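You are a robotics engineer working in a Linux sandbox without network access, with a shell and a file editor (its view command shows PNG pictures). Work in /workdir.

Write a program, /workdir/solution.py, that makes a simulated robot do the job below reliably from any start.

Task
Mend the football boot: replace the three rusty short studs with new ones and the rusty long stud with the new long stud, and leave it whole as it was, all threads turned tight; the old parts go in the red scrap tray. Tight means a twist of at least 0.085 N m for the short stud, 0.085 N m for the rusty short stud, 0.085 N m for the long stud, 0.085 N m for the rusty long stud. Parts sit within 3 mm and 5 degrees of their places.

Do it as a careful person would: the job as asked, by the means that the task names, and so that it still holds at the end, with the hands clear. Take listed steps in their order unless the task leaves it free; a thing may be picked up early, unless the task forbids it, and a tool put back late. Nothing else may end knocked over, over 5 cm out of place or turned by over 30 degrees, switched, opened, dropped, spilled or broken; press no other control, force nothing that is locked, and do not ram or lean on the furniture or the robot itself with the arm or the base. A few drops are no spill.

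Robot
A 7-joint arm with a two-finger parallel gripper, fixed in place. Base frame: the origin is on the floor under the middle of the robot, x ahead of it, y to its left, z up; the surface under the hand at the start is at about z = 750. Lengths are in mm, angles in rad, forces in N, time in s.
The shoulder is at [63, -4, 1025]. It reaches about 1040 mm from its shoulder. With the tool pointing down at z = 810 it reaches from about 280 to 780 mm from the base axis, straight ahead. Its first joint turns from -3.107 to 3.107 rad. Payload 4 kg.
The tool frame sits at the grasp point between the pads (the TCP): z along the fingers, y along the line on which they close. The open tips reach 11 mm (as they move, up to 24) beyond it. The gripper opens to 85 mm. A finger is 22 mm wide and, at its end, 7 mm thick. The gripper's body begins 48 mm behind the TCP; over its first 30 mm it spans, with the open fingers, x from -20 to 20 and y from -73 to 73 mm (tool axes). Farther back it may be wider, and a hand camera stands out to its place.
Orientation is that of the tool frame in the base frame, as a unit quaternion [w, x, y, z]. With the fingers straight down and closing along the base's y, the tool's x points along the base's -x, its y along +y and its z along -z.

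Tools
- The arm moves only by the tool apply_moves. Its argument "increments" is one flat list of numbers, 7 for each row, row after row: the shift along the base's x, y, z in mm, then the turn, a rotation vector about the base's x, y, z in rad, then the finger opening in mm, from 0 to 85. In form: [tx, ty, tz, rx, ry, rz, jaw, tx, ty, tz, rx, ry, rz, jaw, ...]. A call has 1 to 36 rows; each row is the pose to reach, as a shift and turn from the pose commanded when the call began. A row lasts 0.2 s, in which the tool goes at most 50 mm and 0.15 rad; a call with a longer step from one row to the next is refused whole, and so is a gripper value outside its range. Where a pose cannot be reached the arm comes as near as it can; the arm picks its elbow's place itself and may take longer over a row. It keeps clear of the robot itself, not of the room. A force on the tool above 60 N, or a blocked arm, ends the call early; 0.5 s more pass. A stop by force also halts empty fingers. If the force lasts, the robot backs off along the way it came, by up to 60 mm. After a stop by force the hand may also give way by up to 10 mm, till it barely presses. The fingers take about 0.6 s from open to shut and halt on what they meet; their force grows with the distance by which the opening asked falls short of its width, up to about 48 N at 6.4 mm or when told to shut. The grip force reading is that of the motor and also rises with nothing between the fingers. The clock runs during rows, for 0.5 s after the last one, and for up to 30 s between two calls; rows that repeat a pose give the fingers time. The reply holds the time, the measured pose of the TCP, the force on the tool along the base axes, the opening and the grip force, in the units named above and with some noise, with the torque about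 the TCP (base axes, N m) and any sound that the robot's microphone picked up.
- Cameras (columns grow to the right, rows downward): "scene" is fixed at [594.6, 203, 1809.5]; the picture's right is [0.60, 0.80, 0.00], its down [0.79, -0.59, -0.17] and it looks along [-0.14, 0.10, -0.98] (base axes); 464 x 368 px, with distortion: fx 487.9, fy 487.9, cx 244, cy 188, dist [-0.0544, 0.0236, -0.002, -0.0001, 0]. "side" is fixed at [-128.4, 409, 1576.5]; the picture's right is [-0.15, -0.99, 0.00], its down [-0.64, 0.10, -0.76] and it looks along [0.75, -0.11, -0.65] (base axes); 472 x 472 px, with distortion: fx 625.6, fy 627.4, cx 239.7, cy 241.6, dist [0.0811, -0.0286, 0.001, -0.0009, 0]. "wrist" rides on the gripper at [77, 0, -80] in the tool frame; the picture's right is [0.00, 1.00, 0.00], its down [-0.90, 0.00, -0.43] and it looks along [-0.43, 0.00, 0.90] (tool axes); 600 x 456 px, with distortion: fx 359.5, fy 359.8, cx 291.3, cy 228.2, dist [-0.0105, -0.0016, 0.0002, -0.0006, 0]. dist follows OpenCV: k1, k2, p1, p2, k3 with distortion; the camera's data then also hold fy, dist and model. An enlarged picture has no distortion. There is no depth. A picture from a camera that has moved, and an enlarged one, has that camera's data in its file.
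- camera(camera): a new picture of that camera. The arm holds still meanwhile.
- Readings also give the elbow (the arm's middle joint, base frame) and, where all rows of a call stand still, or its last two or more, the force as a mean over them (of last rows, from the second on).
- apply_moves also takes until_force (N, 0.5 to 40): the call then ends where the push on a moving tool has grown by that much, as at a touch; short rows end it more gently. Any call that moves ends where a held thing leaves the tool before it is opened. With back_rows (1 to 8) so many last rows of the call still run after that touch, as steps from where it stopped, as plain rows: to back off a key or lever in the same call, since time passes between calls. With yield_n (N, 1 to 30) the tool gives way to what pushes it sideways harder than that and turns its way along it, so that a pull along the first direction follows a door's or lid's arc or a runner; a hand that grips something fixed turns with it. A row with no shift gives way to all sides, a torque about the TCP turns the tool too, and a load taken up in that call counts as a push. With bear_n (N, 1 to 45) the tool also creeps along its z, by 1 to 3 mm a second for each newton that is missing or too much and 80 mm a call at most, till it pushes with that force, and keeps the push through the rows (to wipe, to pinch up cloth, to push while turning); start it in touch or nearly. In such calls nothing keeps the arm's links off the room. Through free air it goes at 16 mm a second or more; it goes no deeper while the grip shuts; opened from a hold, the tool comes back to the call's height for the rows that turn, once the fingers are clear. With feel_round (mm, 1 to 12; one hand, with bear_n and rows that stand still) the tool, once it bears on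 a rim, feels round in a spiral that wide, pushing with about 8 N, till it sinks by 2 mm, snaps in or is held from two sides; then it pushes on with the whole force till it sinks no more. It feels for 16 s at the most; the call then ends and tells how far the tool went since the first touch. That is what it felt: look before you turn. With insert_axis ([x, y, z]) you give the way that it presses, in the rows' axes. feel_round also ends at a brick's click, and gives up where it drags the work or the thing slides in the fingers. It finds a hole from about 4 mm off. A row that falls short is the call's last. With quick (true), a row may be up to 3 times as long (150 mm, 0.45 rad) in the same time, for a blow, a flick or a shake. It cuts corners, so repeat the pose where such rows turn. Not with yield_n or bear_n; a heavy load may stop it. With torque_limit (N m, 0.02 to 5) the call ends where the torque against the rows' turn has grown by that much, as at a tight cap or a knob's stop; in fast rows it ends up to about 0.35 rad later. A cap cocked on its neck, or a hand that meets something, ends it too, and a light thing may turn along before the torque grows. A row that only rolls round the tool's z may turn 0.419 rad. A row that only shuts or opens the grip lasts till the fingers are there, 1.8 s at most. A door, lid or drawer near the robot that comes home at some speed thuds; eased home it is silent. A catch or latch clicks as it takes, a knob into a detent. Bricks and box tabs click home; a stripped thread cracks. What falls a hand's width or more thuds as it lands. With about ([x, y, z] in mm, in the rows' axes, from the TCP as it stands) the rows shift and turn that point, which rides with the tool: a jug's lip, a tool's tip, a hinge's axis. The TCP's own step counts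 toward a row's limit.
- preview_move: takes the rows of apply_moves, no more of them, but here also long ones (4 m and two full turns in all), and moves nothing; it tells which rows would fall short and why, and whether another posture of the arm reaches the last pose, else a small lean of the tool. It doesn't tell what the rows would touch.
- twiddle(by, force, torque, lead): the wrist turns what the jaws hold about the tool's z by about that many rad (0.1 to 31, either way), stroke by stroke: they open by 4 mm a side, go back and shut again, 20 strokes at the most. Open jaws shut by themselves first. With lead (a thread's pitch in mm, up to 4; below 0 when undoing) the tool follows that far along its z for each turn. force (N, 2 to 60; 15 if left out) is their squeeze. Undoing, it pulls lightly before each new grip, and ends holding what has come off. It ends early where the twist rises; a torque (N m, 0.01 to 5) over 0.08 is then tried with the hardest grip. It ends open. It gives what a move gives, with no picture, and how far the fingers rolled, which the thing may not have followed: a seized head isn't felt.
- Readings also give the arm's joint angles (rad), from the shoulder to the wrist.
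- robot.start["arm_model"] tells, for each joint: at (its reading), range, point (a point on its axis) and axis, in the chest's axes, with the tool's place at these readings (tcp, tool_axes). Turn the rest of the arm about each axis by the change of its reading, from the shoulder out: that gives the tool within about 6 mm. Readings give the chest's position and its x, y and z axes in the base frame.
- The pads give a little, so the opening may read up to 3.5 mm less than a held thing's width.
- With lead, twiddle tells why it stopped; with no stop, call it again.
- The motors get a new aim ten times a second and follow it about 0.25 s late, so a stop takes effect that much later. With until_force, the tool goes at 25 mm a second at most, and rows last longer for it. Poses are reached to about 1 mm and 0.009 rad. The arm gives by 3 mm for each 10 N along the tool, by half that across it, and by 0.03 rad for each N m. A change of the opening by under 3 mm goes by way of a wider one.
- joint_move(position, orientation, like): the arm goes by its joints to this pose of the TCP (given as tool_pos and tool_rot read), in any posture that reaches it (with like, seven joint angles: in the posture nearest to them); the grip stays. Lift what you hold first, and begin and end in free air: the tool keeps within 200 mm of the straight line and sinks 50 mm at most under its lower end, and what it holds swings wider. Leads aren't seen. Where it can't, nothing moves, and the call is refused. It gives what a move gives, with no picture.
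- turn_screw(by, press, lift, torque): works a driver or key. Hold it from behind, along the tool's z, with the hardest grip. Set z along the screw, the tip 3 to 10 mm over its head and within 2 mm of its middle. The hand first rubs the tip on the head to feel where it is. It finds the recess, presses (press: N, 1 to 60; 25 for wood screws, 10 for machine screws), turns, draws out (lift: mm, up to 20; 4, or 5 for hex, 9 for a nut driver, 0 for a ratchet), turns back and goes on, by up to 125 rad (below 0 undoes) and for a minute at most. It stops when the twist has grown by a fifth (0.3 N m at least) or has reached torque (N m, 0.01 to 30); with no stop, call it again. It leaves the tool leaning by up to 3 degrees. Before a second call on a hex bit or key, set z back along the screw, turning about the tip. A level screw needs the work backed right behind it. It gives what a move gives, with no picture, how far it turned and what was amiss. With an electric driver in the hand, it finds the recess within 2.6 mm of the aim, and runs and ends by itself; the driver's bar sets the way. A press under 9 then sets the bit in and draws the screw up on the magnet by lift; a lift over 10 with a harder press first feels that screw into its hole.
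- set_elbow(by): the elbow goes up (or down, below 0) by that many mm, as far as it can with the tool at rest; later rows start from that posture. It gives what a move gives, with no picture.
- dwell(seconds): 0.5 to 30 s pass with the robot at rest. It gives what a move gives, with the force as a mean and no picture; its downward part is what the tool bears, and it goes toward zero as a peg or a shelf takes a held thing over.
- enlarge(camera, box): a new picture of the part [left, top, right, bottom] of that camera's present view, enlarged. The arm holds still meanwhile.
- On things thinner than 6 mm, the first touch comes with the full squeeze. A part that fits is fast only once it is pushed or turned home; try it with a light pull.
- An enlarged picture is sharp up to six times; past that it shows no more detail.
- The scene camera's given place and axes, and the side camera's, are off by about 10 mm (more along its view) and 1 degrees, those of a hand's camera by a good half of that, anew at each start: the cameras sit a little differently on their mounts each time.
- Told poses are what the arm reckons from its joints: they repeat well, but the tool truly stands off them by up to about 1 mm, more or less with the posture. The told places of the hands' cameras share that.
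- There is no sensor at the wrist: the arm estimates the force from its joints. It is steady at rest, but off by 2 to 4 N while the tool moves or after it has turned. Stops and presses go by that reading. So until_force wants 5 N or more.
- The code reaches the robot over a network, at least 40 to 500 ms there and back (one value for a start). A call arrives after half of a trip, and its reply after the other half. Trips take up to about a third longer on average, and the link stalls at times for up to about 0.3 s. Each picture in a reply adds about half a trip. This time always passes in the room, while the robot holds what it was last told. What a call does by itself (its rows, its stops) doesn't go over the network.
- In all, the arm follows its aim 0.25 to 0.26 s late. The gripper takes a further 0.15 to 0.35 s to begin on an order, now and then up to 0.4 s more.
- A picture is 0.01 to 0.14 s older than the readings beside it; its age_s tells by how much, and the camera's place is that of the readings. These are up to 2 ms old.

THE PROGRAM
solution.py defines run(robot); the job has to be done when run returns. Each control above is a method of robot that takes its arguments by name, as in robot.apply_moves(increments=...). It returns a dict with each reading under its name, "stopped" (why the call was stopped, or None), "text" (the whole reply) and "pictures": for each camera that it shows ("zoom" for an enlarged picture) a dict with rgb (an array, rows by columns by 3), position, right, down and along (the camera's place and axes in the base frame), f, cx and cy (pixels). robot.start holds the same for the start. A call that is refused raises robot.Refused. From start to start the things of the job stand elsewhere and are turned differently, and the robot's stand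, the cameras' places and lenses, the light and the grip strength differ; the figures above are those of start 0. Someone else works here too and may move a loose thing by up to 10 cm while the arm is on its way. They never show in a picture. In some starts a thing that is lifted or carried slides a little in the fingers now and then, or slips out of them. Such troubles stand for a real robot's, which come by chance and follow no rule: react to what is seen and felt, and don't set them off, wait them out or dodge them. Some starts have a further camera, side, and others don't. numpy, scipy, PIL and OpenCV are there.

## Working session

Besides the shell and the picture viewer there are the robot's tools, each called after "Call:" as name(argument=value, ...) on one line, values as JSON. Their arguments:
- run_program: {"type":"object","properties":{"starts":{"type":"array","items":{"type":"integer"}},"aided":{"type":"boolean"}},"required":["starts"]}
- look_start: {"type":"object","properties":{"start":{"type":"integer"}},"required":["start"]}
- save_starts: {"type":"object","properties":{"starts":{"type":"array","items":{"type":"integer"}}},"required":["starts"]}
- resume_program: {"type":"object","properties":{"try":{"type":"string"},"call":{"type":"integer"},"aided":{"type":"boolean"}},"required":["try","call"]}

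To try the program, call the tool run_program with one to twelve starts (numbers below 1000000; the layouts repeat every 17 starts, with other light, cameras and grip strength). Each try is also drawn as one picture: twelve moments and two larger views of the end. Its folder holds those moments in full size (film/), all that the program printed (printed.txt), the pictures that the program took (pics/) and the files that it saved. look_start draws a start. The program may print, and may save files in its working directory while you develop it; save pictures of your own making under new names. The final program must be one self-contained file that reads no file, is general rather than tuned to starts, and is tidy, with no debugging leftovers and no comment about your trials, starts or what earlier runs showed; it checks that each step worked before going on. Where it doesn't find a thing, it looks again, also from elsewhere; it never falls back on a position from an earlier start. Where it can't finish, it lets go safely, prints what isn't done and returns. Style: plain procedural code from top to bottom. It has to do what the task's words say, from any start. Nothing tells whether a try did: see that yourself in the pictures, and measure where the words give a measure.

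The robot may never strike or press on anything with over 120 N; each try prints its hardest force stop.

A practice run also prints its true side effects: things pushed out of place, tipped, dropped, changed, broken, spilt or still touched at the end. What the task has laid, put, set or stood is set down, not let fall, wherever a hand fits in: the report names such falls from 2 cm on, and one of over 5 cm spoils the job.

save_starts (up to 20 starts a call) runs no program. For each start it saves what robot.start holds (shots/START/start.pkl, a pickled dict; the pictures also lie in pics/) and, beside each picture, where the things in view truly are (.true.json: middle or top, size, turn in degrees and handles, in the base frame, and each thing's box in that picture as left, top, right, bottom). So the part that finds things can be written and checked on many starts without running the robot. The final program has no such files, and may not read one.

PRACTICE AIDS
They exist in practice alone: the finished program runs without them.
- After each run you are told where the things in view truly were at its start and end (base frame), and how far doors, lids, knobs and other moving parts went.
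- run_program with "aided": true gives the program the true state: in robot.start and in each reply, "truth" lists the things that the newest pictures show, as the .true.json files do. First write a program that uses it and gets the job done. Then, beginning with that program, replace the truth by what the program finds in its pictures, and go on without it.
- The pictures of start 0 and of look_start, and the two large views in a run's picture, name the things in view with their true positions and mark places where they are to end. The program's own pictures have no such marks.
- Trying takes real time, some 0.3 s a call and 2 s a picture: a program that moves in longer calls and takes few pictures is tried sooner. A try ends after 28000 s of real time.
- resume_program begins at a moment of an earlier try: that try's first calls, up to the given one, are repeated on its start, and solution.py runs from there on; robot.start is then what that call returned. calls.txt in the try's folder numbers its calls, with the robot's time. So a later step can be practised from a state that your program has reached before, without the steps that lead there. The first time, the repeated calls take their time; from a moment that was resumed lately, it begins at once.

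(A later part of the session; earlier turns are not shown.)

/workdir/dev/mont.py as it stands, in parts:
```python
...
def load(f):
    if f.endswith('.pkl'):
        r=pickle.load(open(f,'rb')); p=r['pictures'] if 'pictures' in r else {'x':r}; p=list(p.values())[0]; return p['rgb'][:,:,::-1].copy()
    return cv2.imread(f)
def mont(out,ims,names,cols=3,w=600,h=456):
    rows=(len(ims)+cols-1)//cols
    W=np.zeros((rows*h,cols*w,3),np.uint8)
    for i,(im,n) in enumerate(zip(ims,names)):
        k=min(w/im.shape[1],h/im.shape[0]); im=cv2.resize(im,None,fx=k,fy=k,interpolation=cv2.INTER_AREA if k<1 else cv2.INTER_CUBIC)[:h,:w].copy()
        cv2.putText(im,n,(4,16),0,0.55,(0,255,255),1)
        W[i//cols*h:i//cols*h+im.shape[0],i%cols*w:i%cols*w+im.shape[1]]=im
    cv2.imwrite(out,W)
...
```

View /workdir/runs/022_start59/film.png

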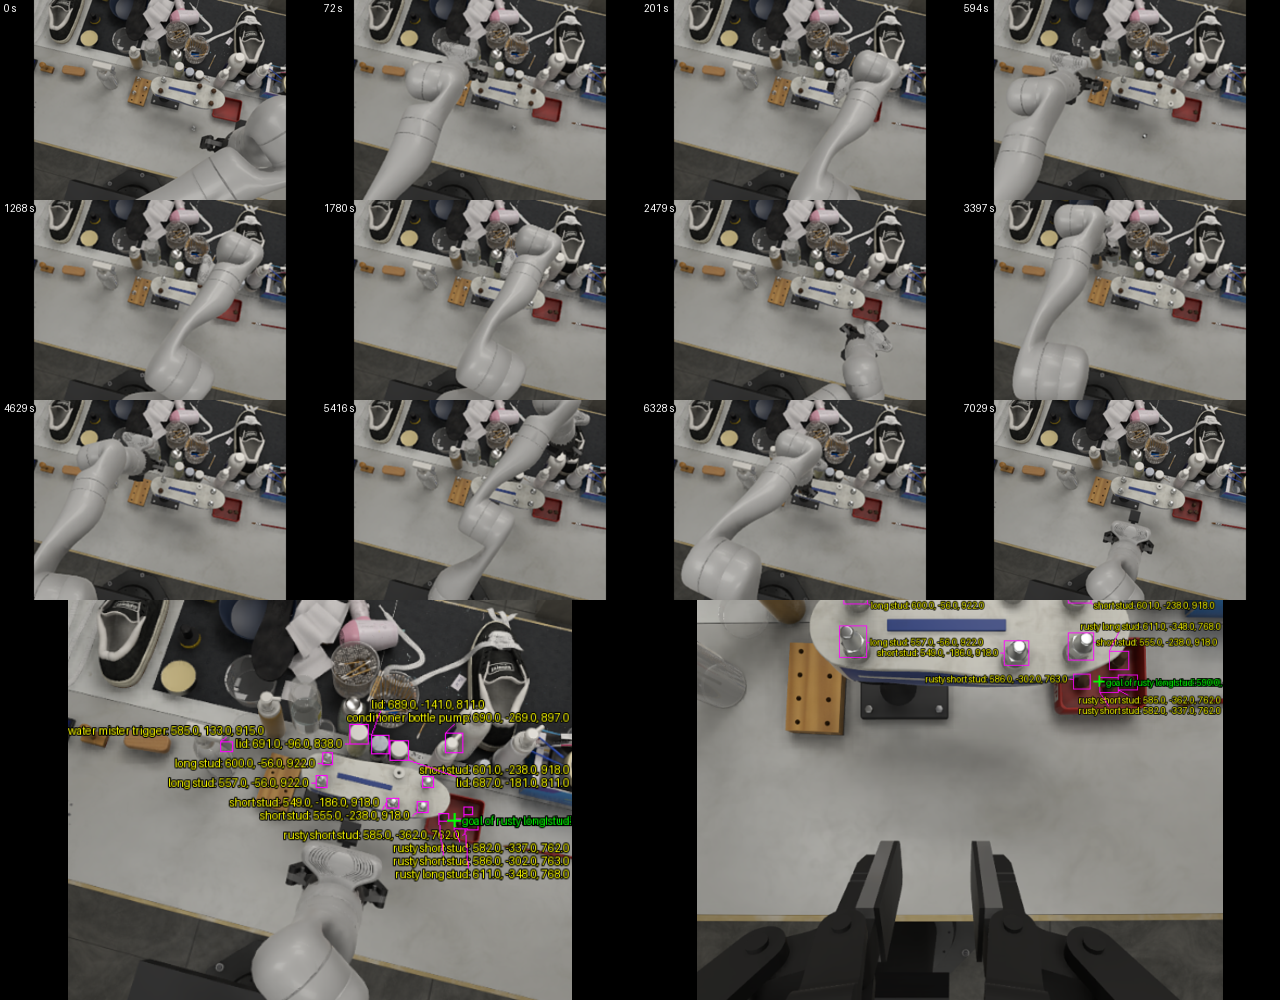

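View /workdir/runs/022_start63/film.png

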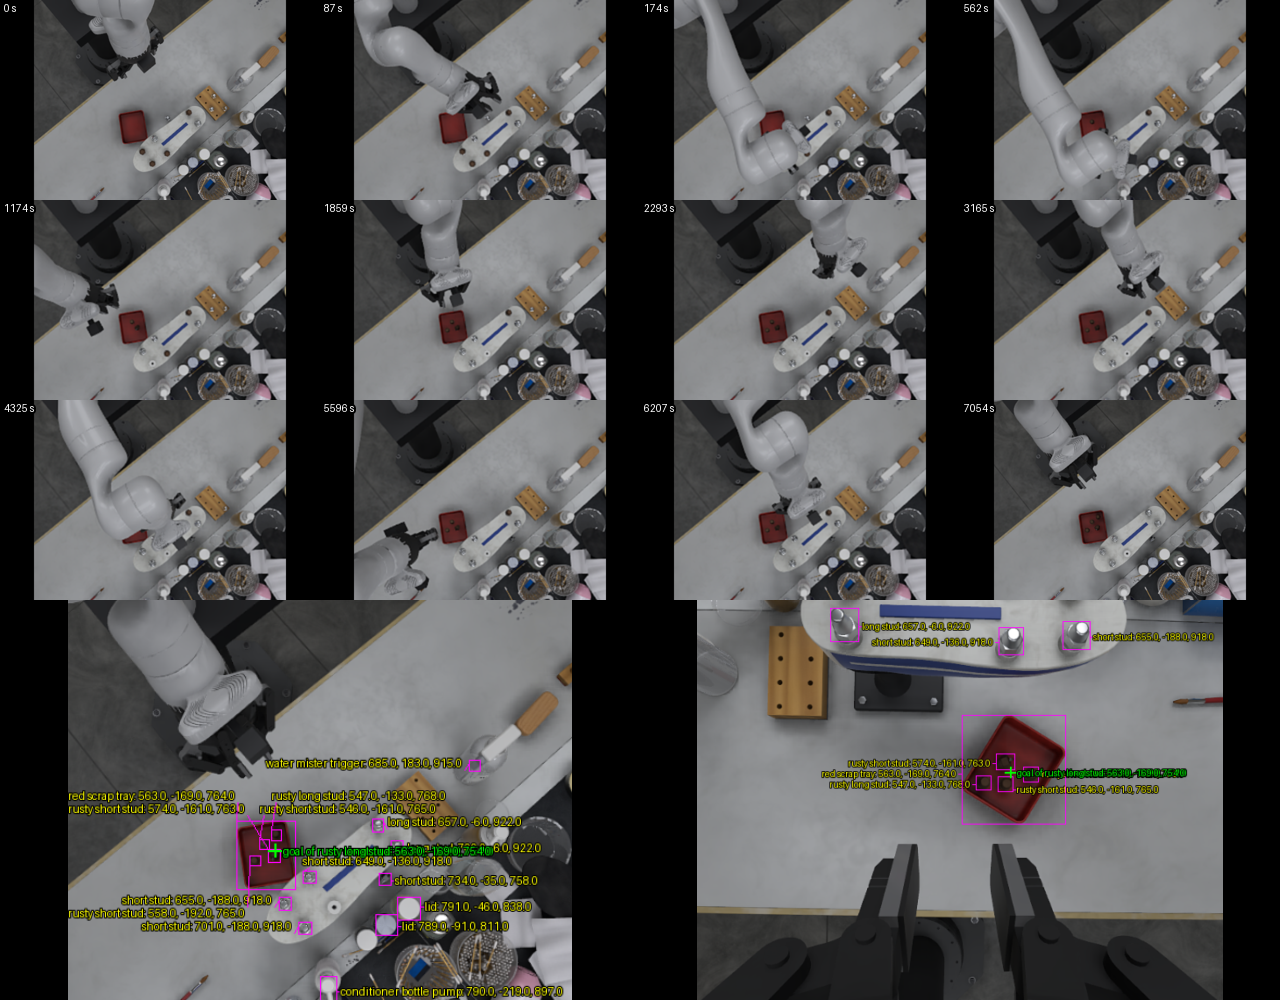

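```bash
cd /workdir && ls runs/022_start59/pics | head -6; cat runs/022_start59/pics/$(ls runs/022_start59/pics | grep json | sed -n 10p) | head -c 700; echo; cat > dev/t44.py <<'E'
import sys,json,glob,numpy as np,re
run,t0,t1=sys.argv[1],float(sys.argv[2]),float(sys.argv[3])
calls=[l.split() for l in open(f'/workdir/runs/{run}/calls.txt')]
pics=sorted(glob.glob(f'/workdir/runs/{run}/pics/*zoom*.json'),key=lambda f:int(re.search(r'/(\d+)_',f.split('pics')[1]).group(1)))
k=0; row=[]; last=0
for c in calls:
    t=float(c[1]); 
    if c[3]=='enlarge':
        f=pics[k] if k<len(pics) else None; k+=1
        if t0<=t<=t1 and f:
            j=json.load(open(f)); print(' '.join(row)); row=[]
            print('  #',c[0],t,f.split('/')[-1],np.round(j['position']).tolist(),np.round(j['along'],2).tolist(),round(j['f']),end=' | ')
    elif t0<=t<=t1: row.append('%s:%s%.1f'%(c[0],{'apply_moves':'m','preview_move':'p','twiddle':'T'}.get(c[3],c[3]),t-last))
    last=t
print(' '.join(row))
E
python3 dev/t44.py 022_start63 1700 2250 | cut -c1-260 | head -70
```

```text
000_scene.json
000_scene.png
000_side.json
000_side.png
000_wrist.json
000_wrist.png
{"position": [603.9, -367.0, 1170.2], "right": [-0.0016, -1.0, 0.0035], "down": [-1.0, 0.0016, 0.0004], "along": [-0.0004, -0.0035, -1.0], "f": 351.9, "cx": 290.7, "cy": 226.8, "age_s": 0.128}
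423:T37.1 424:m1.7 425:m1.1 426:m1.1 427:T37.1 428:m1.7 429:m1.1 430:m1.1 431:T20.1 432:m1.5
  # 433 1785.0 483_zoom.json [641.0, -98.0, 1056.0] [0.37, -0.21, -0.9] 1426 | 434:m5.2 435:m1.9
  # 436 1792.3 486_zoom.json [563.0, -169.0, 1106.0] [-0.21, 0.06, -0.98] 352 | 437:p3.5 438:m3.9 439:m7.1
  # 440 1807.0 490_zoom.json [531.0, -264.0, 902.0] [0.15, 0.4, -0.9] 1426 | 441:m2.4 442:m1.1 443:m1.1 444:m3.7 445:m1.3 446:m2.7 447:m4.0
  # 448 1823.5 498_zoom.json [563.0, -170.0, 1106.0] [-0.21, 0.07, -0.98] 352 | 449:m1.0 450:m1.1 451:m2.0
  # 452 1827.8 502_zoom.json [617.0, -195.0, 1106.0] [0.22, 0.33, -0.92] 1464 | 453:m2.0
  # 454 1830.1 504_zoom.json [707.0, -136.0, 1106.0] [-0.21, 0.04, -0.98] 1269 | 455:m7.3
  # 456 1837.7 506_zoom.json [659.0, -126.0, 1105.0] [0.04, -0.01, -1.0] 1299 | 457:m2.3
  # 458 1840.2 508_zoom.json [757.0, -147.0, 1106.0] [-0.45, 0.1, -0.89] 1310 | 459:m8.1
  # 460 1848.5 510_zoom.json [604.0, -196.0, 1107.0] [-0.2, 0.07, -0.98] 2139 | 461:m2.3
  # 462 1851.0 512_zoom.json [428.0, -278.0, 1107.0] [0.26, 0.29, -0.92] 2139 | 463:m8.5
  # 464 1859.7 515_zoom.json [567.0, -114.0, 1106.0] [-0.09, -0.17, -0.98] 2139 | 465:m2.1
  # 466 1862.0 517_zoom.json [643.0, -278.0, 1105.0] [-0.31, 0.31, -0.9] 2139 | 467:m7.3
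  # 468 1869.5 519_zoom.json [616.0, -180.0, 1106.0] [-0.2, 0.07, -0.98] 2139 | 469:m2.3
  # 470 1872.0 521_zoom.json [444.0, -268.0, 1106.0] [0.24, 0.3, -0.92] 2139 | 471:m7.1
  # 472 1879.3 523_zoom.json [589.0, -265.0, 1106.0] [-0.13, 0.31, -0.94] 2139 | 473:m2.1
  # 474 1881.6 525_zoom.json [575.0, -100.0, 1106.0] [-0.09, -0.17, -0.98] 2139 | 475:m6.9
  # 476 1888.7 527_zoom.json [621.0, -159.0, 1106.0] [-0.21, 0.06, -0.98] 2139 | 477:m2.3
  # 478 1891.2 529_zoom.json [455.0, -250.0, 1106.0] [0.23, 0.31, -0.92] 2139 | 479:m7.3
  # 480 1898.8 531_zoom.json [597.0, -244.0, 1106.0] [-0.14, 0.31, -0.94] 2139 | 481:m2.0
  # 482 1901.0 533_zoom.json [578.0, -81.0, 1107.0] [-0.08, -0.17, -0.98] 2139 | 483:m8.5
  # 484 1909.8 535_zoom.json [517.0, -54.0, 1106.0] [0.07, 0.39, -0.92] 2139 | 485:m2.2
  # 486 1912.3 537_zoom.json [626.0, 106.0, 1106.0] [-0.21, -0.04, -0.98] 2139 | 487:m6.9
  # 488 1919.4 539_zoom.json [551.0, 157.0, 1106.0] [0.0, -0.19, -0.98] 2139 | 489:m2.1
  # 490 1921.7 541_zoom.json [700.0, 55.0, 1106.0] [-0.42, 0.11, -0.9] 2139 | 491:m6.3
  # 492 1928.2 543_zoom.json [690.0, 87.0, 1106.0] [-0.21, -0.03, -0.98] 2139 | 493:m2.2
  # 494 1930.6 545_zoom.json [540.0, 200.0, 1106.0] [0.19, -0.35, -0.92] 2139 | 495:p6.6 496:m2.1 497:m7.2
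  # 498 1946.7 549_zoom.json [668.0, 91.0, 938.0] [0.39, -0.13, -0.91] 1564 | 499:m2.1 500:m1.1 501:m1.1 502:m1.3 503:m1.4 504:m2.7
  # 505 1956.6 556_zoom.json [616.0, 84.0, 1086.0] [0.39, -0.12, -0.91] 1478 | 506:p0.7 507:m0.9 508:m1.3 509:m1.2 510:m1.7 511:m2.3
  # 512 1964.9 564_zoom.json [600.0, 210.0, 1170.0] [0.0, 0.0, -1.0] 352 | 513:m1.5
  # 514 1966.6 566_zoom.json [646.0, 180.0, 1170.0] [-0.0, -0.0, -1.0] 352 | 515:m1.4
  # 516 1968.2 568_zoom.json [692.0, 151.0, 1170.0] [-0.0, -0.0, -1.0] 352 | 517:m1.9
  # 518 1970.3 570_zoom.json [601.0, 120.0, 1171.0] [-0.0, -0.0, -1.0] 352 | 519:m1.4
  # 520 1971.9 572_zoom.json [648.0, 90.0, 1170.0] [-0.0, -0.0, -1.0] 352 | 521:m1.5
  # 522 1973.6 574_zoom.json [692.0, 60.0, 1170.0] [0.0, 0.0, -1.0] 352 | 523:m1.8
  # 524 1975.6 576_zoom.json [602.0, 28.0, 1171.0] [0.0, 0.0, -1.0] 352 | 525:m1.5
  # 526 1977.3 578_zoom.json [649.0, 1.0, 1169.0] [-0.0, -0.0, -1.0] 352 | 527:m1.4
  # 528 1979.0 580_zoom.json [695.0, -29.0, 1170.0] [0.0, -0.0, -1.0] 352 | 529:m1.8
  # 530 1981.0 582_zoom.json [604.0, -61.0, 1170.0] [-0.0, 0.0, -1.0] 352 | 531:m1.4
  # 532 1982.7 584_zoom.json [651.0, -91.0, 1170.0] [-0.0, 0.0, -1.0] 352 | 533:m1.4
  # 534 1984.3 586_zoom.json [695.0, -118.0, 1170.0] [0.0, -0.0, -1.0] 352 | 535:m1.9
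  # 536 1986.4 588_zoom.json [606.0, -150.0, 1170.0] [0.0, -0.0, -1.0] 352 | 537:m1.4
  # 538 1988.0 590_zoom.json [652.0, -180.0, 1170.0] [-0.0, -0.0, -1.0] 352 | 539:m1.5
  # 540 1989.7 592_zoom.json [697.0, -209.0, 1170.0] [-0.0, -0.0, -1.0] 352 | 541:m1.8
  # 542 1991.7 594_zoom.json [608.0, -241.0, 1170.0] [0.0, -0.0, -1.0] 352 | 543:m1.6
  # 544 1993.5 596_zoom.json [654.0, -270.0, 1170.0] [-0.0, -0.0, -1.0] 352 | 545:m1.5
  # 546 1995.2 598_zoom.json [698.0, -300.0, 1170.0] [-0.0, 0.0, -1.0] 352 | 547:m1.8
  # 548 1997.2 600_zoom.json [609.0, -330.0, 1171.0] [0.0, -0.0, -1.0] 352 | 549:m1.5
  # 550 1998.9 602_zoom.json [654.0, -360.0, 1170.0] [0.0, -0.0, -1.0] 352 | 551:m1.6
  # 552 2000.7 604_zoom.json [700.0, -390.0, 1169.0] [0.0, -0.0, -1.0] 352 | 553:m1.8 554:m19.4
  # 555 2022.1 607_zoom.json [618.0, -195.0, 1106.0] [0.21, 0.33, -0.92] 1463 | 556:m2.0
  # 557 2024.3 609_zoom.json [707.0, -137.0, 1107.0] [-0.21, 0.04, -0.98] 1259 | 558:m7.0
  # 559 2031.5 611_zoom.json [659.0, -126.0, 1106.0] [0.05, -0.01, -1.0] 1310 | 560:m2.3
  # 561 2034.0 613_zoom.json [756.0, -146.0, 1106.0] [-0.45, 0.09, -0.89] 1310 | 562:m7.9
  # 563 2042.1 615_zoom.json [547.0, -160.0, 1106.0] [-0.21, 0.07, -0.98] 2139 | 564:m2.4
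  # 565 2044.7 617_zoom.json [635.0, -335.0, 1106.0] [-0.41, 0.49, -0.77] 2139 | 566:m6.8
  # 567 2051.7 619_zoom.json [489.0, -375.0, 1107.0] [-0.02, 0.54, -0.84] 2139 | 568:m2.2
  # 569 2054.2 621_zoom.json [560.0, -192.0, 1106.0] [-0.2, 0.08, -0.98] 2139 | 570:m6.6
  # 571 2061.0 623_zoom.json [578.0, -161.0, 1105.0] [-0.21, 0.07, -0.98] 2139 | 572:m2.0
  # 573 2063.2 626_zoom.json [520.0, -348.0, 1107.0] [-0.06, 0.53, -0.84] 2139 | 574:m8.2
  # 575 2071.6 628_zoom.json [619.0, -33.0, 1106.0] [0.07, 0.39, -0.92] 2139 | 576:m2.1
  # 577 2073.9 630_zoom.json [725.0, 120.0, 1106.0] [-0.21, -0.04, -0.98] 2139 | 578:m2.9
  # 579 2077.0 632_zoom.json [667.0, 156.0, 1106.0] [0.16, -0.36, -0.92] 2139 | 580:m2.1
  # 581 2079.3 634_zoom.json [795.0, 44.0, 1106.0] [-0.22, -0.02, -0.98] 2031 | 582:m7.0
  # 583 2086.6 636_zoom.json [735.0, 95.0, 1108.0] [-0.02, -0.18, -0.98] 2111 | 584:m2.2
  # 585 2089.0 638_zoom.json [681.0, -84.0, 1106.0] [0.13, 0.37, -0.92] 2139 | 586:m6.6
  # 587 2095.8 640_zoom.json [698.0, -95.0, 1106.0] [0.13, 0.38, -0.92] 2139 | 588:m2.1
  # 589 2098.1 642_zoom.json [812.0, 28.0, 1106.0] [-0.22, -0.01, -0.98] 1984 | 590:m7.3
  # 591 2105.6 644_zoom.json [756.0, 80.0, 1106.0] [-0.03, -0.18, -0.98] 2057 | 592:m2.1
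  # 593 2107.9 646_zoom.json [816.0, -49.0, 1106.0] [-0.23, 0.24, -0.94] 2057 | 594:m6.7 595:m3.1
```

```bash
cd /workdir && ls runs/022_start63/pics | grep png | awk -F_ '$1>=545 && $1<=566' | tr '\n' ' '; for f in runs/022_start63/pics/55[0-9]_*.json runs/022_start63/pics/56[0-3]_*.json; do echo $f $(python3 -c "import json;j=json.load(open('$f'));print(j['position'],j['along'],j['right'])"); done; cat dev/mont.py; python3 dev/t44.py 022_start59 1700 3000 | grep -v " 352 \| 2139 " | cut -c1-260 | head -70
```

```text
545_zoom.png 549_zoom.png 556_zoom.png 564_zoom.png 566_zoom.png runs/022_start63/pics/556_zoom.json [616.4, 84.1, 1085.9] [0.3943, -0.1234, -0.9106] [-0.3019, -0.9534, -0.0015]
runs/022_start63/pics/56[0-3]_*.json
import sys, cv2, numpy as np, pickle, os
def load(f):
    if f.endswith('.pkl'):
        r=pickle.load(open(f,'rb')); p=r['pictures'] if 'pictures' in r else {'x':r}; p=list(p.values())[0]; return p['rgb'][:,:,::-1].copy()
    return cv2.imread(f)
def mont(out,ims,names,cols=3,w=600,h=456):
    rows=(len(ims)+cols-1)//cols
    W=np.zeros((rows*h,cols*w,3),np.uint8)
    for i,(im,n) in enumerate(zip(ims,names)):
        k=min(w/im.shape[1],h/im.shape[0]); im=cv2.resize(im,None,fx=k,fy=k,interpolation=cv2.INTER_AREA if k<1 else cv2.INTER_CUBIC)[:h,:w].copy()
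        cv2.putText(im,n,(4,16),0,0.55,(0,255,255),1)
        W[i//cols*h:i//cols*h+im.shape[0],i%cols*w:i%cols*w+im.shape[1]]=im
    cv2.imwrite(out,W)
if __name__=='__main__':
    out=sys.argv[1]; cols=int(sys.argv[2]); w=int(sys.argv[3]); fs=sys.argv[4:]
    ims=[load(f) for f in fs]
    print([im.shape for im in ims][:4])
    mont(out,ims,[os.path.basename(f) for f in fs],cols,w,int(w*ims[0].shape[0]/ims[0].shape[1]))
445:T12.1 446:m1.7 447:m2.0 448:m2.0
  # 449 1709.5 501_zoom.json [601.0, -238.0, 1106.0] [-0.2, 0.08, -0.98] 1290 | 450:m2.6
  # 451 1712.7 503_zoom.json [640.0, -339.0, 1106.0] [-0.37, 0.53, -0.76] 1492 | 452:m2.3 453:m1.4 454:m1.8
  # 455 1718.6 507_zoom.json [654.0, -283.0, 1107.0] [-0.41, 0.5, -0.77] 1495 | 456:m2.5
  # 457 1721.5 509_zoom.json [607.0, -187.0, 1106.0] [-0.21, 0.07, -0.98] 1291 | 458:p1.7 459:m3.7 460:m1.4
  # 461 1728.7 513_zoom.json [607.0, -265.0, 1056.0] [-0.0, 0.43, -0.9] 1537 | 462:m2.6 463:m1.4 464:m1.4 465:m1.6 466:m1.4 467:m1.4 468:m1.6 469:T35.5 470:m1.9 471:m1.5 472:m1.4 473:T38.1 474:m1.9 475:m1.4 476:m1.5 477:T38.2 478:m2.0 479:m1.5 480:m1.3 481:T38
  # 493 2014.3 548_zoom.json [536.0, -159.0, 1056.0] [0.4, -0.16, -0.9] 1506 | 494:m5.8 495:m2.9
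  # 500 2044.5 555_zoom.json [528.0, -410.0, 849.0] [0.4, 0.72, -0.57] 1506 | 501:m2.7 502:m3.9 503:m1.6 504:m3.1 505:m4.7
  # 510 2067.1 565_zoom.json [654.0, -283.0, 1106.0] [-0.41, 0.5, -0.76] 1492 | 511:m2.5
  # 512 2070.0 567_zoom.json [607.0, -186.0, 1106.0] [-0.2, 0.06, -0.98] 1300 | 513:m7.1
  # 514 2077.7 569_zoom.json [560.0, -171.0, 1107.0] [0.04, -0.01, -1.0] 1344 | 515:m2.5
  # 516 2080.8 571_zoom.json [653.0, -202.0, 1106.0] [-0.43, 0.14, -0.89] 1332 | 517:m8.7
  # 518 2090.0 573_zoom.json [539.0, -24.0, 1106.0] [-0.26, 0.22, -0.94] 2141 | 519:m2.4
  # 526 2112.6 581_zoom.json [567.0, -242.0, 1106.0] [-0.2, 0.09, -0.98] 1366 | 527:m2.6
  # 528 2115.7 583_zoom.json [606.0, -348.0, 1106.0] [-0.35, 0.54, -0.77] 1578 | 529:m4.1
  # 536 2138.2 592_zoom.json [595.0, 4.0, 939.0] [0.05, -0.06, -1.0] 1613 | 537:m2.5 538:m1.5 539:m1.5 540:m1.5 541:m1.8 542:m3.1
  # 543 2150.6 599_zoom.json [545.0, 2.0, 1084.0] [0.05, -0.06, -1.0] 1535 | 544:p1.1 545:m4.5 546:m1.5
  # 547 2158.2 603_zoom.json [624.0, -173.0, 1089.0] [0.06, 0.04, -1.0] 1535 | 548:m2.8 549:m1.4 550:m1.5 551:m3.5 552:m3.3 553:m1.9 554:m1.3 555:m1.8 556:p0.6 557:m1.9 558:m1.5 559:m1.4 560:m2.4 561:m3.2
  # 605 2259.8 662_zoom.json [607.0, -188.0, 1106.0] [-0.2, 0.07, -0.98] 1290 | 606:m2.5
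  # 607 2262.9 664_zoom.json [654.0, -282.0, 1107.0] [-0.41, 0.49, -0.77] 1506 | 608:m8.1
  # 609 2271.5 666_zoom.json [653.0, -203.0, 1107.0] [-0.44, 0.15, -0.89] 1332 | 610:m2.5
  # 611 2274.6 668_zoom.json [559.0, -171.0, 1106.0] [0.04, -0.01, -1.0] 1344 | 612:m7.5
  # 625 2306.7 682_zoom.json [614.0, -204.0, 1106.0] [-0.21, 0.08, -0.98] 1388 | 626:m2.6
  # 627 2309.7 684_zoom.json [662.0, -307.0, 1106.0] [-0.4, 0.5, -0.77] 1606 | 628:m8.1
  # 629 2318.5 686_zoom.json [663.0, -221.0, 1108.0] [-0.43, 0.16, -0.89] 1439 | 630:m2.5
  # 631 2321.5 688_zoom.json [564.0, -184.0, 1106.0] [0.03, -0.01, -1.0] 1426 | 632:m9.5
  # 637 2338.7 694_zoom.json [755.0, 102.0, 1106.0] [-0.38, -0.21, -0.9] 2141 | 638:m1.8
  # 641 2349.2 698_zoom.json [702.0, 42.0, 1106.0] [-0.22, -0.01, -0.98] 2110 | 642:m2.8
  # 745 2584.9 804_zoom.json [628.0, -371.0, 1105.0] [-0.19, 0.12, -0.98] 2141 | 746:m2.5
  # 763 2638.0 823_zoom.json [688.0, -436.0, 1106.0] [0.03, -0.03, -1.0] 2084 | 764:m7.7
  # 765 2646.3 825_zoom.json [738.0, -404.0, 1106.0] [-0.13, -0.14, -0.98] 2084 | 766:m2.4
  # 767 2649.3 827_zoom.json [674.0, -495.0, 1107.0] [0.08, 0.17, -0.98] 2084 | 768:m8.1 769:m3.4
  # 855 2829.0 916_zoom.json [541.0, -81.0, 1104.0] [-0.22, 0.04, -0.98] 2110 | 856:m2.5
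  # 867 2861.8 928_zoom.json [523.0, -190.0, 1103.0] [-0.16, 0.3, -0.94] 2141 | 868:m2.5
  # 871 2872.9 932_zoom.json [542.0, -58.0, 1103.0] [-0.22, 0.02, -0.98] 1913 | 872:m2.5
  # 875 2884.2 936_zoom.json [534.0, -132.0, 1104.0] [-0.19, 0.29, -0.94] 1958 | 876:m2.4
  # 877 2887.2 938_zoom.json [550.0, 13.0, 1104.0] [-0.25, -0.23, -0.94] 1982 | 878:m7.5
  # 883 2906.8 945_zoom.json [521.0, -209.0, 1104.0] [-0.15, 0.31, -0.94] 2141 | 884:m2.5
  # 887 2917.7 949_zoom.json [543.0, -44.0, 1104.0] [-0.22, 0.01, -0.98] 1936 | 888:m2.5
  # 891 2928.8 953_zoom.json [536.0, -118.0, 1104.0] [-0.19, 0.28, -0.94] 2030 | 892:m2.4
  # 893 2931.8 955_zoom.json [551.0, 30.0, 1104.0] [-0.24, -0.24, -0.94] 2030 | 894:m8.4
  # 901 2954.4 963_zoom.json [622.0, -345.0, 1103.0] [-0.4, 0.24, -0.88] 2141 | 902:m7.1Traceback (most recent call last):
  File "<string>", line 1, in <module>
    import json;j=json.load(open('runs/022_start63/pics/56[0-3]_*.json'));print(j['position'],j['along'],j['right'])
                            ~~~~^^^^^^^^^^^^^^^^^^^^^^^^^^^^^^^^^^^^^^^^
FileNotFoundError: [Errno 2] No such file or directory: 'runs/022_start63/pics/56[0-3]_*.json'
```

```bash
cd /workdir && A=runs/022_start63/pics; B=runs/022_start59/pics; python3 dev/mont.py my/a63.png 3 420 $A/545_zoom.png $A/549_zoom.png $A/556_zoom.png $B/592_zoom.png $B/599_zoom.png $B/603_zoom.png; python3 dev/t44.py 022_start59 1000 1700 | grep -v " 352 \| 2141 " | cut -c1-330 | head -50; grep -h "INJECT\|TROUBLE" runs/020_*/log.txt runs/01[6-9]_*/log.txt | sort | uniq -c | sort -rn | head
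```

```text
[(453, 600, 3), (453, 600, 3), (453, 600, 3), (453, 600, 3)]
311:T39.2 312:m2.0 313:m1.4 314:m1.4 315:T12.1 316:m1.8 317:m2.0 318:m2.0
  # 319 1045.0 363_zoom.json [554.0, -239.0, 1106.0] [-0.19, 0.09, -0.98] 1290 | 320:m2.5
  # 321 1048.0 365_zoom.json [591.0, -340.0, 1106.0] [-0.35, 0.54, -0.76] 1491 | 322:m2.1 323:m1.3 324:m1.6
  # 325 1053.5 369_zoom.json [639.0, -338.0, 1106.0] [-0.36, 0.53, -0.77] 1491 | 326:m2.5
  # 327 1056.5 371_zoom.json [602.0, -239.0, 1106.0] [-0.2, 0.09, -0.98] 1290 | 328:p1.3 329:m3.5 330:m1.5
  # 331 1063.3 375_zoom.json [601.0, -315.0, 1056.0] [-0.0, 0.43, -0.9] 1551 | 332:m2.5 333:m1.4 334:m1.4 335:m1.8 336:m1.4 337:m1.3 338:m1.6 339:T36.1 340:m1.5 341:m1.4 342:T37.1 343:m1.5 344:T37.6 345:m1.5 346:T37.9 347:m1.5 348:T37.5 349:m1.9 350:T38.0 351:m1.4 352:m1.4 353:m1.5 354:T20.7 355:m1.8
  # 356 1335.5 403_zoom.json [534.0, -200.0, 1056.0] [0.37, -0.22, -0.9] 1507 | 357:m5.4 358:m2.6
  # 363 1360.2 411_zoom.json [585.0, -427.0, 880.0] [0.02, 0.65, -0.76] 1480 | 364:m2.9 365:m1.4 366:m1.4 367:m3.3 368:m1.6 369:m3.0 370:m3.7
  # 375 1383.5 423_zoom.json [640.0, -338.0, 1106.0] [-0.37, 0.53, -0.77] 1492 | 376:m2.5
  # 377 1386.5 425_zoom.json [601.0, -239.0, 1106.0] [-0.2, 0.09, -0.98] 1300 | 378:m6.1
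  # 379 1393.1 427_zoom.json [556.0, -218.0, 1106.0] [0.03, -0.02, -1.0] 1344 | 380:m2.4
  # 381 1396.1 429_zoom.json [647.0, -260.0, 1106.0] [-0.42, 0.19, -0.89] 1344 | 382:m6.4
  # 383 1403.0 431_zoom.json [708.0, -59.0, 1106.0] [-0.58, 0.27, -0.77] 2139 | 384:m2.7
  # 385 1406.2 433_zoom.json [560.0, 57.0, 1106.0] [-0.21, -0.02, -0.98] 2139 | 386:p2.1 387:m2.1 388:m6.8
  # 389 1417.8 438_zoom.json [581.0, 58.0, 942.0] [0.08, -0.01, -1.0] 1611 | 390:m2.5 391:m1.6 392:m1.6 393:m2.8
  # 394 1426.8 443_zoom.json [581.0, 58.0, 1084.0] [0.08, -0.0, -1.0] 1549 | 395:p1.0 396:m3.5 397:m1.4
  # 398 1433.1 447_zoom.json [620.0, -229.0, 1089.0] [0.07, 0.05, -1.0] 1549 | 399:m2.6 400:m1.5 401:m3.6 402:m3.2 403:m1.8 404:m1.4 405:m2.0 406:m2.1 407:m2.0
  # 408 1453.7 457_zoom.json [601.0, -238.0, 1106.0] [-0.2, 0.08, -0.98] 1290 | 409:m2.5
  # 410 1456.8 459_zoom.json [640.0, -339.0, 1106.0] [-0.36, 0.53, -0.77] 1492 | 411:p1.4 412:m3.3 413:m1.4
  # 414 1463.4 463_zoom.json [667.0, -200.0, 1056.0] [-0.37, -0.22, -0.9] 1495 | 415:m2.5 416:m1.4 417:m1.6 418:m1.4 419:m1.4 420:m1.7 421:T22.8 422:m1.4 423:m1.4 424:m1.4 425:T32.2 426:m1.5 427:m1.4 428:m1.4 429:T32.4 430:m1.8 431:m1.5 432:m1.4 433:T32.4 434:m1.9 435:m1.4 436:m1.5 437:T32.3 438:m1.5 439:m1.4 440:m1.3 441:T38.7 
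    100     >> TROUBLE ('the hand finds no room',)
     42     >> TROUBLE ('the arm stopped on its way: None',)
     12     >> TROUBLE ('the stud that is wanted is nowhere in sight',)
      9     >> TROUBLE ('the four rusty studs are not all in sight',)
      5     >> TROUBLE ("the arm stopped on its way: stopped in row 2: the force on the tool changed by as much as was asked; the commanded pose now lies on the row's line, as far along as the tool got",)
      3     >> TROUBLE ('the stud does not find the socket',)
      3     >> TROUBLE ('the arm stopped on its way: stopped in row 1: the held thing left the tool; the commanded pose is now the measured one',)
      1     >> TROUBLE ('the thread has not taken',)
      1     >> TROUBLE ('the rusty stud is still in the socket',)
      1     >> TROUBLE ("the arm stopped on its way: stopped in row 1: the force on the tool changed by as much as was asked; the commanded pose now lies on the row's line, as far along as the tool got",)
```

View /workdir/my/a63.png

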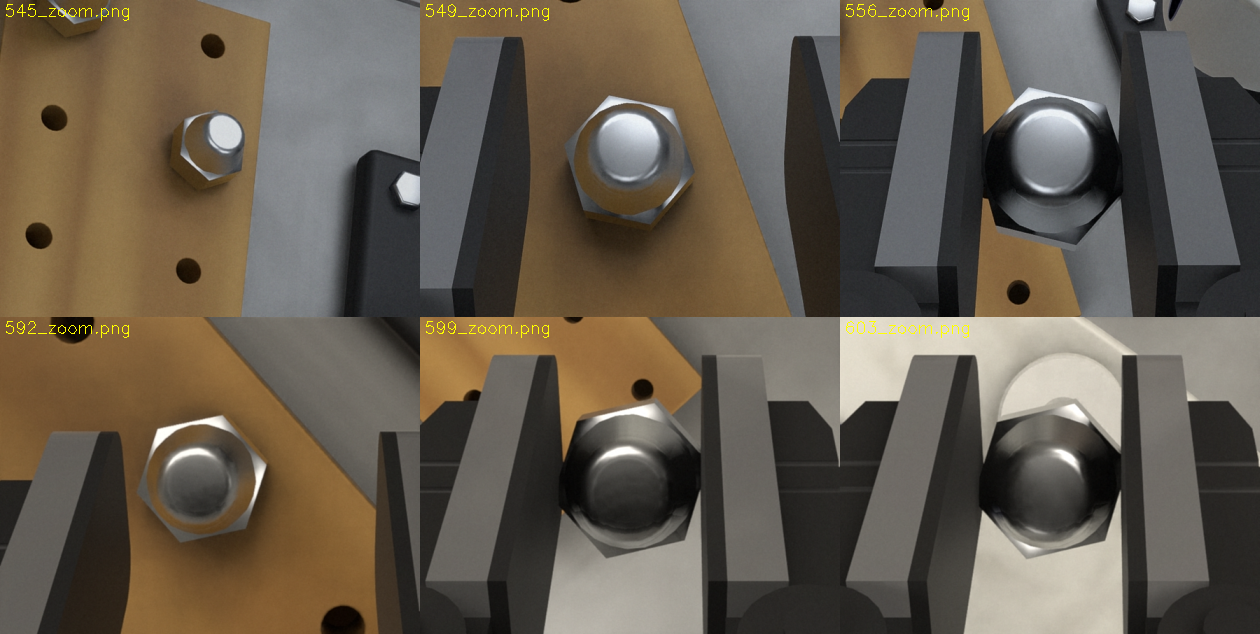

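```bash
cd /workdir && for f in $(grep -l "held thing left" runs/01[6-9]_*/log.txt runs/020_*/log.txt); do echo == $f; grep -n "held thing left\|>> close" $f | cut -c1-150 | grep -B1 "held thing left" | head -12; done; echo; echo widths; grep -h ">> close" runs/01[6-9]_*/log.txt runs/02[01]_*/log.txt | sed 's/.*width \([0-9.]*\).*/\1/' | awk '{printf "%.0f\n",$1*2}' | sort -n | uniq -c | awk '{print $1, $2/2}' | tr '\n' ';'; echo; grep ">> close" runs/01[6-9]_*/log.txt runs/02[01]_*/log.txt | awk '{for(i=1;i<=NF;i++) if($i=="width" && $(i+1)>16.6) print}' | cut -c1-200
```

```text
== runs/020_start19/log.txt
589:#531 apply_moves {'increments': 3, 'last': [45.11, -29.53, -0.06, -0.0, 0.0, 0.0, 0.0]} | t: 1440.4 ; tool_pos: [467.4, 324.5, 1065.2] ; wrist_for
590:    >> TROUBLE ('the arm stopped on its way: stopped in row 1: the held thing left the tool; the commanded pose is now the measured one',)
== runs/020_start25/log.txt
4290:#3663 apply_moves {'increments': 3, 'last': [44.91, -30.45, -0.26, 0.0, 0.0, -0.0, 0.0]} | t: 9042.2 ; tool_pos: [477.7, -93.5, 1064.6] ; wrist_f
4291:    >> TROUBLE ('the arm stopped on its way: stopped in row 1: the held thing left the tool; the commanded pose is now the measured one',)
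== runs/020_start32/log.txt
4142:#3580 apply_moves {'increments': 3, 'last': [46.67, -28.4, 0.04, -0.0, 0.0, 0.0, 0.0]} | t: 8652.8 ; tool_pos: [507.5, -22.7, 1064.1] ; wrist_for
4143:    >> TROUBLE ('the arm stopped on its way: stopped in row 1: the held thing left the tool; the commanded pose is now the measured one',)

widths
197 16;7 16.5;1 17.5;2 18;22 18.5;2 27.5;3 28;1 28.5;
runs/016_start11/log.txt:    >> close015 moved [0.07, 0.42, 0.0] score 0.59 width 18.4 TRUTH short stud err [0.1, 1.0, -1.4] yaw -110.0(115) tilt 112(112)
runs/016_start6/log.txt:    >> close099 moved [0.3, -0.22, 0.0] score 0.63 width 18.4 TRUTH short stud err [0.1, -0.1, 0.3] yaw -96.0(54) tilt 0(0)
runs/016_start7/log.txt:    >> close057 moved [0.61, 1.15, 0.0] score 0.77 width 17.3 TRUTH short stud err [-0.5, 0.9, -0.6] yaw -86.0(63) tilt 1(0)
runs/018_start28/log.txt:    >> close015 moved [0.17, -0.1, 0.0] score 0.68 width 18.5 TRUTH short stud err [-0.3, 0.4, -0.3] yaw -110.0(115) tilt 112(112)
runs/018_start28/log.txt:    >> close019 moved [-0.0, 0.38, 0.0] score 0.7 width 18.5 TRUTH short stud err [0.8, -0.2, 0.2] yaw 130.0(-6) tilt 112(112)
runs/018_start28/log.txt:    >> close023 moved [-0.42, 0.04, 0.0] score 0.57 width 18.5 TRUTH short stud err [-0.6, 0.7, 0.5] yaw 44.0(-136) tilt 90(90)
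runs/020_start17/log.txt:    >> close051 moved [0.61, -0.08, 0.0] score 0.7 width 18.4 TRUTH short stud err [0.4, -0.4, 0.3] yaw -45.0(44) tilt 0(0)
runs/020_start19/log.txt:    >> close015 moved [-0.17, 0.28, 0.0] score 0.64 width 18.4 TRUTH short stud err [-0.8, -0.3, 0.1] yaw 89.0(59) tilt 3(0)
runs/020_start21/log.txt:    >> close057 moved [0.13, -0.1, 0.0] score 0.75 width 18.0 TRUTH short stud err [-0.0, 0.4, 0.4] yaw -96.0(55) tilt 0(0)
runs/020_start25/log.txt:    >> close037 moved [1.07, 0.51, 0.0] score 0.68 width 18.4 TRUTH short stud err [0.9, 0.8, 1.6] yaw -93.0(57) tilt 0(0)
runs/020_start27/log.txt:    >> close019 moved [0.6, 0.03, 0.0] score 0.66 width 17.9 TRUTH short stud err [0.5, -0.6, 1.2] yaw -81.0(69) tilt 3(0)
runs/020_start32/log.txt:    >> close107 moved [0.86, 0.2, 0.0] score 0.7 width 28.1 TRUTH short stud err [0.7, 0.9, 0.7] yaw -90.0(60) tilt 0(0)
runs/020_start32/log.txt:    >> close174 moved [0.22, -0.19, 0.0] score 0.72 width 28.4 TRUTH short stud err [-0.0, 0.8, -0.0] yaw -90.0(60) tilt 0(0)
runs/020_start32/log.txt:    >> close242 moved [-0.16, -0.36, 0.0] score 0.72 width 28.1 TRUTH short stud err [-0.4, 0.7, -0.4] yaw -90.0(60) tilt 0(0)
runs/020_start32/log.txt:    >> close308 moved [0.67, -0.09, 0.0] score 0.69 width 28.1 TRUTH short stud err [0.3, 1.1, 0.9] yaw -90.0(60) tilt 0(0)
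runs/020_start32/log.txt:    >> close427 moved [0.02, -0.49, 0.0] score 0.69 width 27.7 TRUTH short stud err [-0.1, 0.8, 0.3] yaw -90.0(60) tilt 0(0)
runs/020_start32/log.txt:    >> close497 moved [-0.01, -0.46, 0.0] score 0.69 width 27.7 TRUTH short stud err [-0.3, 0.8, -0.1] yaw -90.0(60) tilt 0(0)
runs/021_start34/log.txt:    >> close016 moved [0.72, 0.02, 0.0] score 0.56 width 18.5 TRUTH rusty short stud err [-0.2, -0.8, -0.4] yaw 140.0(65) tilt 111(112)
runs/021_start34/log.txt:    >> close029 moved [0.48, 0.23, 0.0] score 0.53 width 18.5 TRUTH short stud err [-0.2, 0.1, 0.9] yaw 169.0(-10) tilt 90(90)
runs/021_start35/log.txt:    >> close047 moved [-0.03, 0.09, 0.0] score 0.46 width 18.4 TRUTH rusty short stud err [-0.4, -0.1, 0.3] yaw 146.0(-58) tilt 43(49)
runs/021_start35/log.txt:    >> close062 moved [0.2, -0.06, 0.0] score 0.46 width 18.4 TRUTH short stud err [-4.6, 0.4, 0.2] yaw 83.0(123) tilt 42(49)
runs/021_start36/log.txt:    >> close017 moved [0.48, 0.96, 0.0] score 0.64 width 18.5 TRUTH short stud err [0.2, 0.7, 0.9] yaw 89.0(59) tilt 2(0)
runs/021_start40/log.txt:    >> close021 moved [0.05, 0.24, 0.0] score 0.65 width 18.4 TRUTH short stud err [-0.6, -0.3, 0.3] yaw -110.0(40) tilt 3(0)
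runs/021_start40/log.txt:    >> close029 moved [0.23, -0.26, 0.0] score 0.72 width 18.4 TRUTH short stud err [-1.2, -0.3, -0.0] yaw -16.0(-15) tilt 90(90)
runs/021_start40/log.txt:    >> close036 moved [-0.02, -0.16, 0.0] score 0.62 width 18.4 TRUTH short stud err [0.0, -0.3, -0.0] yaw -48.0(-1) tilt 116(112)
runs/021_start40/log.txt:    >> close040 moved [0.26, -0.1, 0.0] score 0.6 width 18.4 TRUTH short stud err [-0.8, -0.7, -0.3] yaw -71.0(-71) tilt 90(90)
runs/021_start43/log.txt:    >> close024 moved [1.04, 1.18, 0.0] score 0.66 width 18.4 TRUTH short stud err [-0.4, 0.4, 0.9] yaw -167.0(34) tilt 112(112)
runs/021_start43/log.txt:    >> close028 moved [0.37, 0.57, 0.0] score 0.53 width 18.4 TRUTH short stud err [-1.2, 1.0, 0.9] yaw 48.0(-132) tilt 90(90)
runs/021_start45/log.txt:    >> close163 moved [0.74, -0.14, 0.0] score 0.63 width 18.4 TRUTH short stud err [0.7, -0.7, -0.4] yaw -111.0(115) tilt 112(112)
runs/021_start45/log.txt:    >> close167 moved [0.39, -0.08, 0.0] score 0.45 width 18.4 TRUTH short stud err [0.1, -0.2, 0.6] yaw 147.0(-33) tilt 90(90)
runs/021_start46/log.txt:    >> close015 moved [0.19, 0.19, 0.0] score 0.69 width 18.5 TRUTH rusty long stud err [-0.2, 0.7, 0.7] yaw -103.0(5) tilt 102(101)
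```

```bash
cd /workdir && cat > dev/t45.py <<'E'
import sys,json,glob,numpy as np,re,cv2
sys.path.insert(0,'/workdir/dev'); from mont import mont
ims=[];names=[]
for st in range(56,68):
    run='022_start%d'%st
    pics=sorted(glob.glob(f'/workdir/runs/{run}/pics/*zoom*.json'),key=lambda f:int(re.search(r'/(\d+)_',f.split('pics')[1]).group(1)))
    js=[json.load(open(f)) for f in pics]
    for i in range(1,len(js)):
        a,b=js[i-1],js[i]
        if a['position'][2]<1000 and b['position'][2]>a['position'][2]+60 and b['f']>1300 and b['f']<1700 and np.dot(a['along'],b['along'])>.999:
            ims.append(cv2.imread(pics[i][:-4]+'png')); names.append('%d %s'%(st,pics[i].split('/')[-1][:4]))
print(len(ims)); mont('/workdir/my/holds.png',ims,names,8,190,144)
E
python3 dev/t45.py
```

```text
55
```

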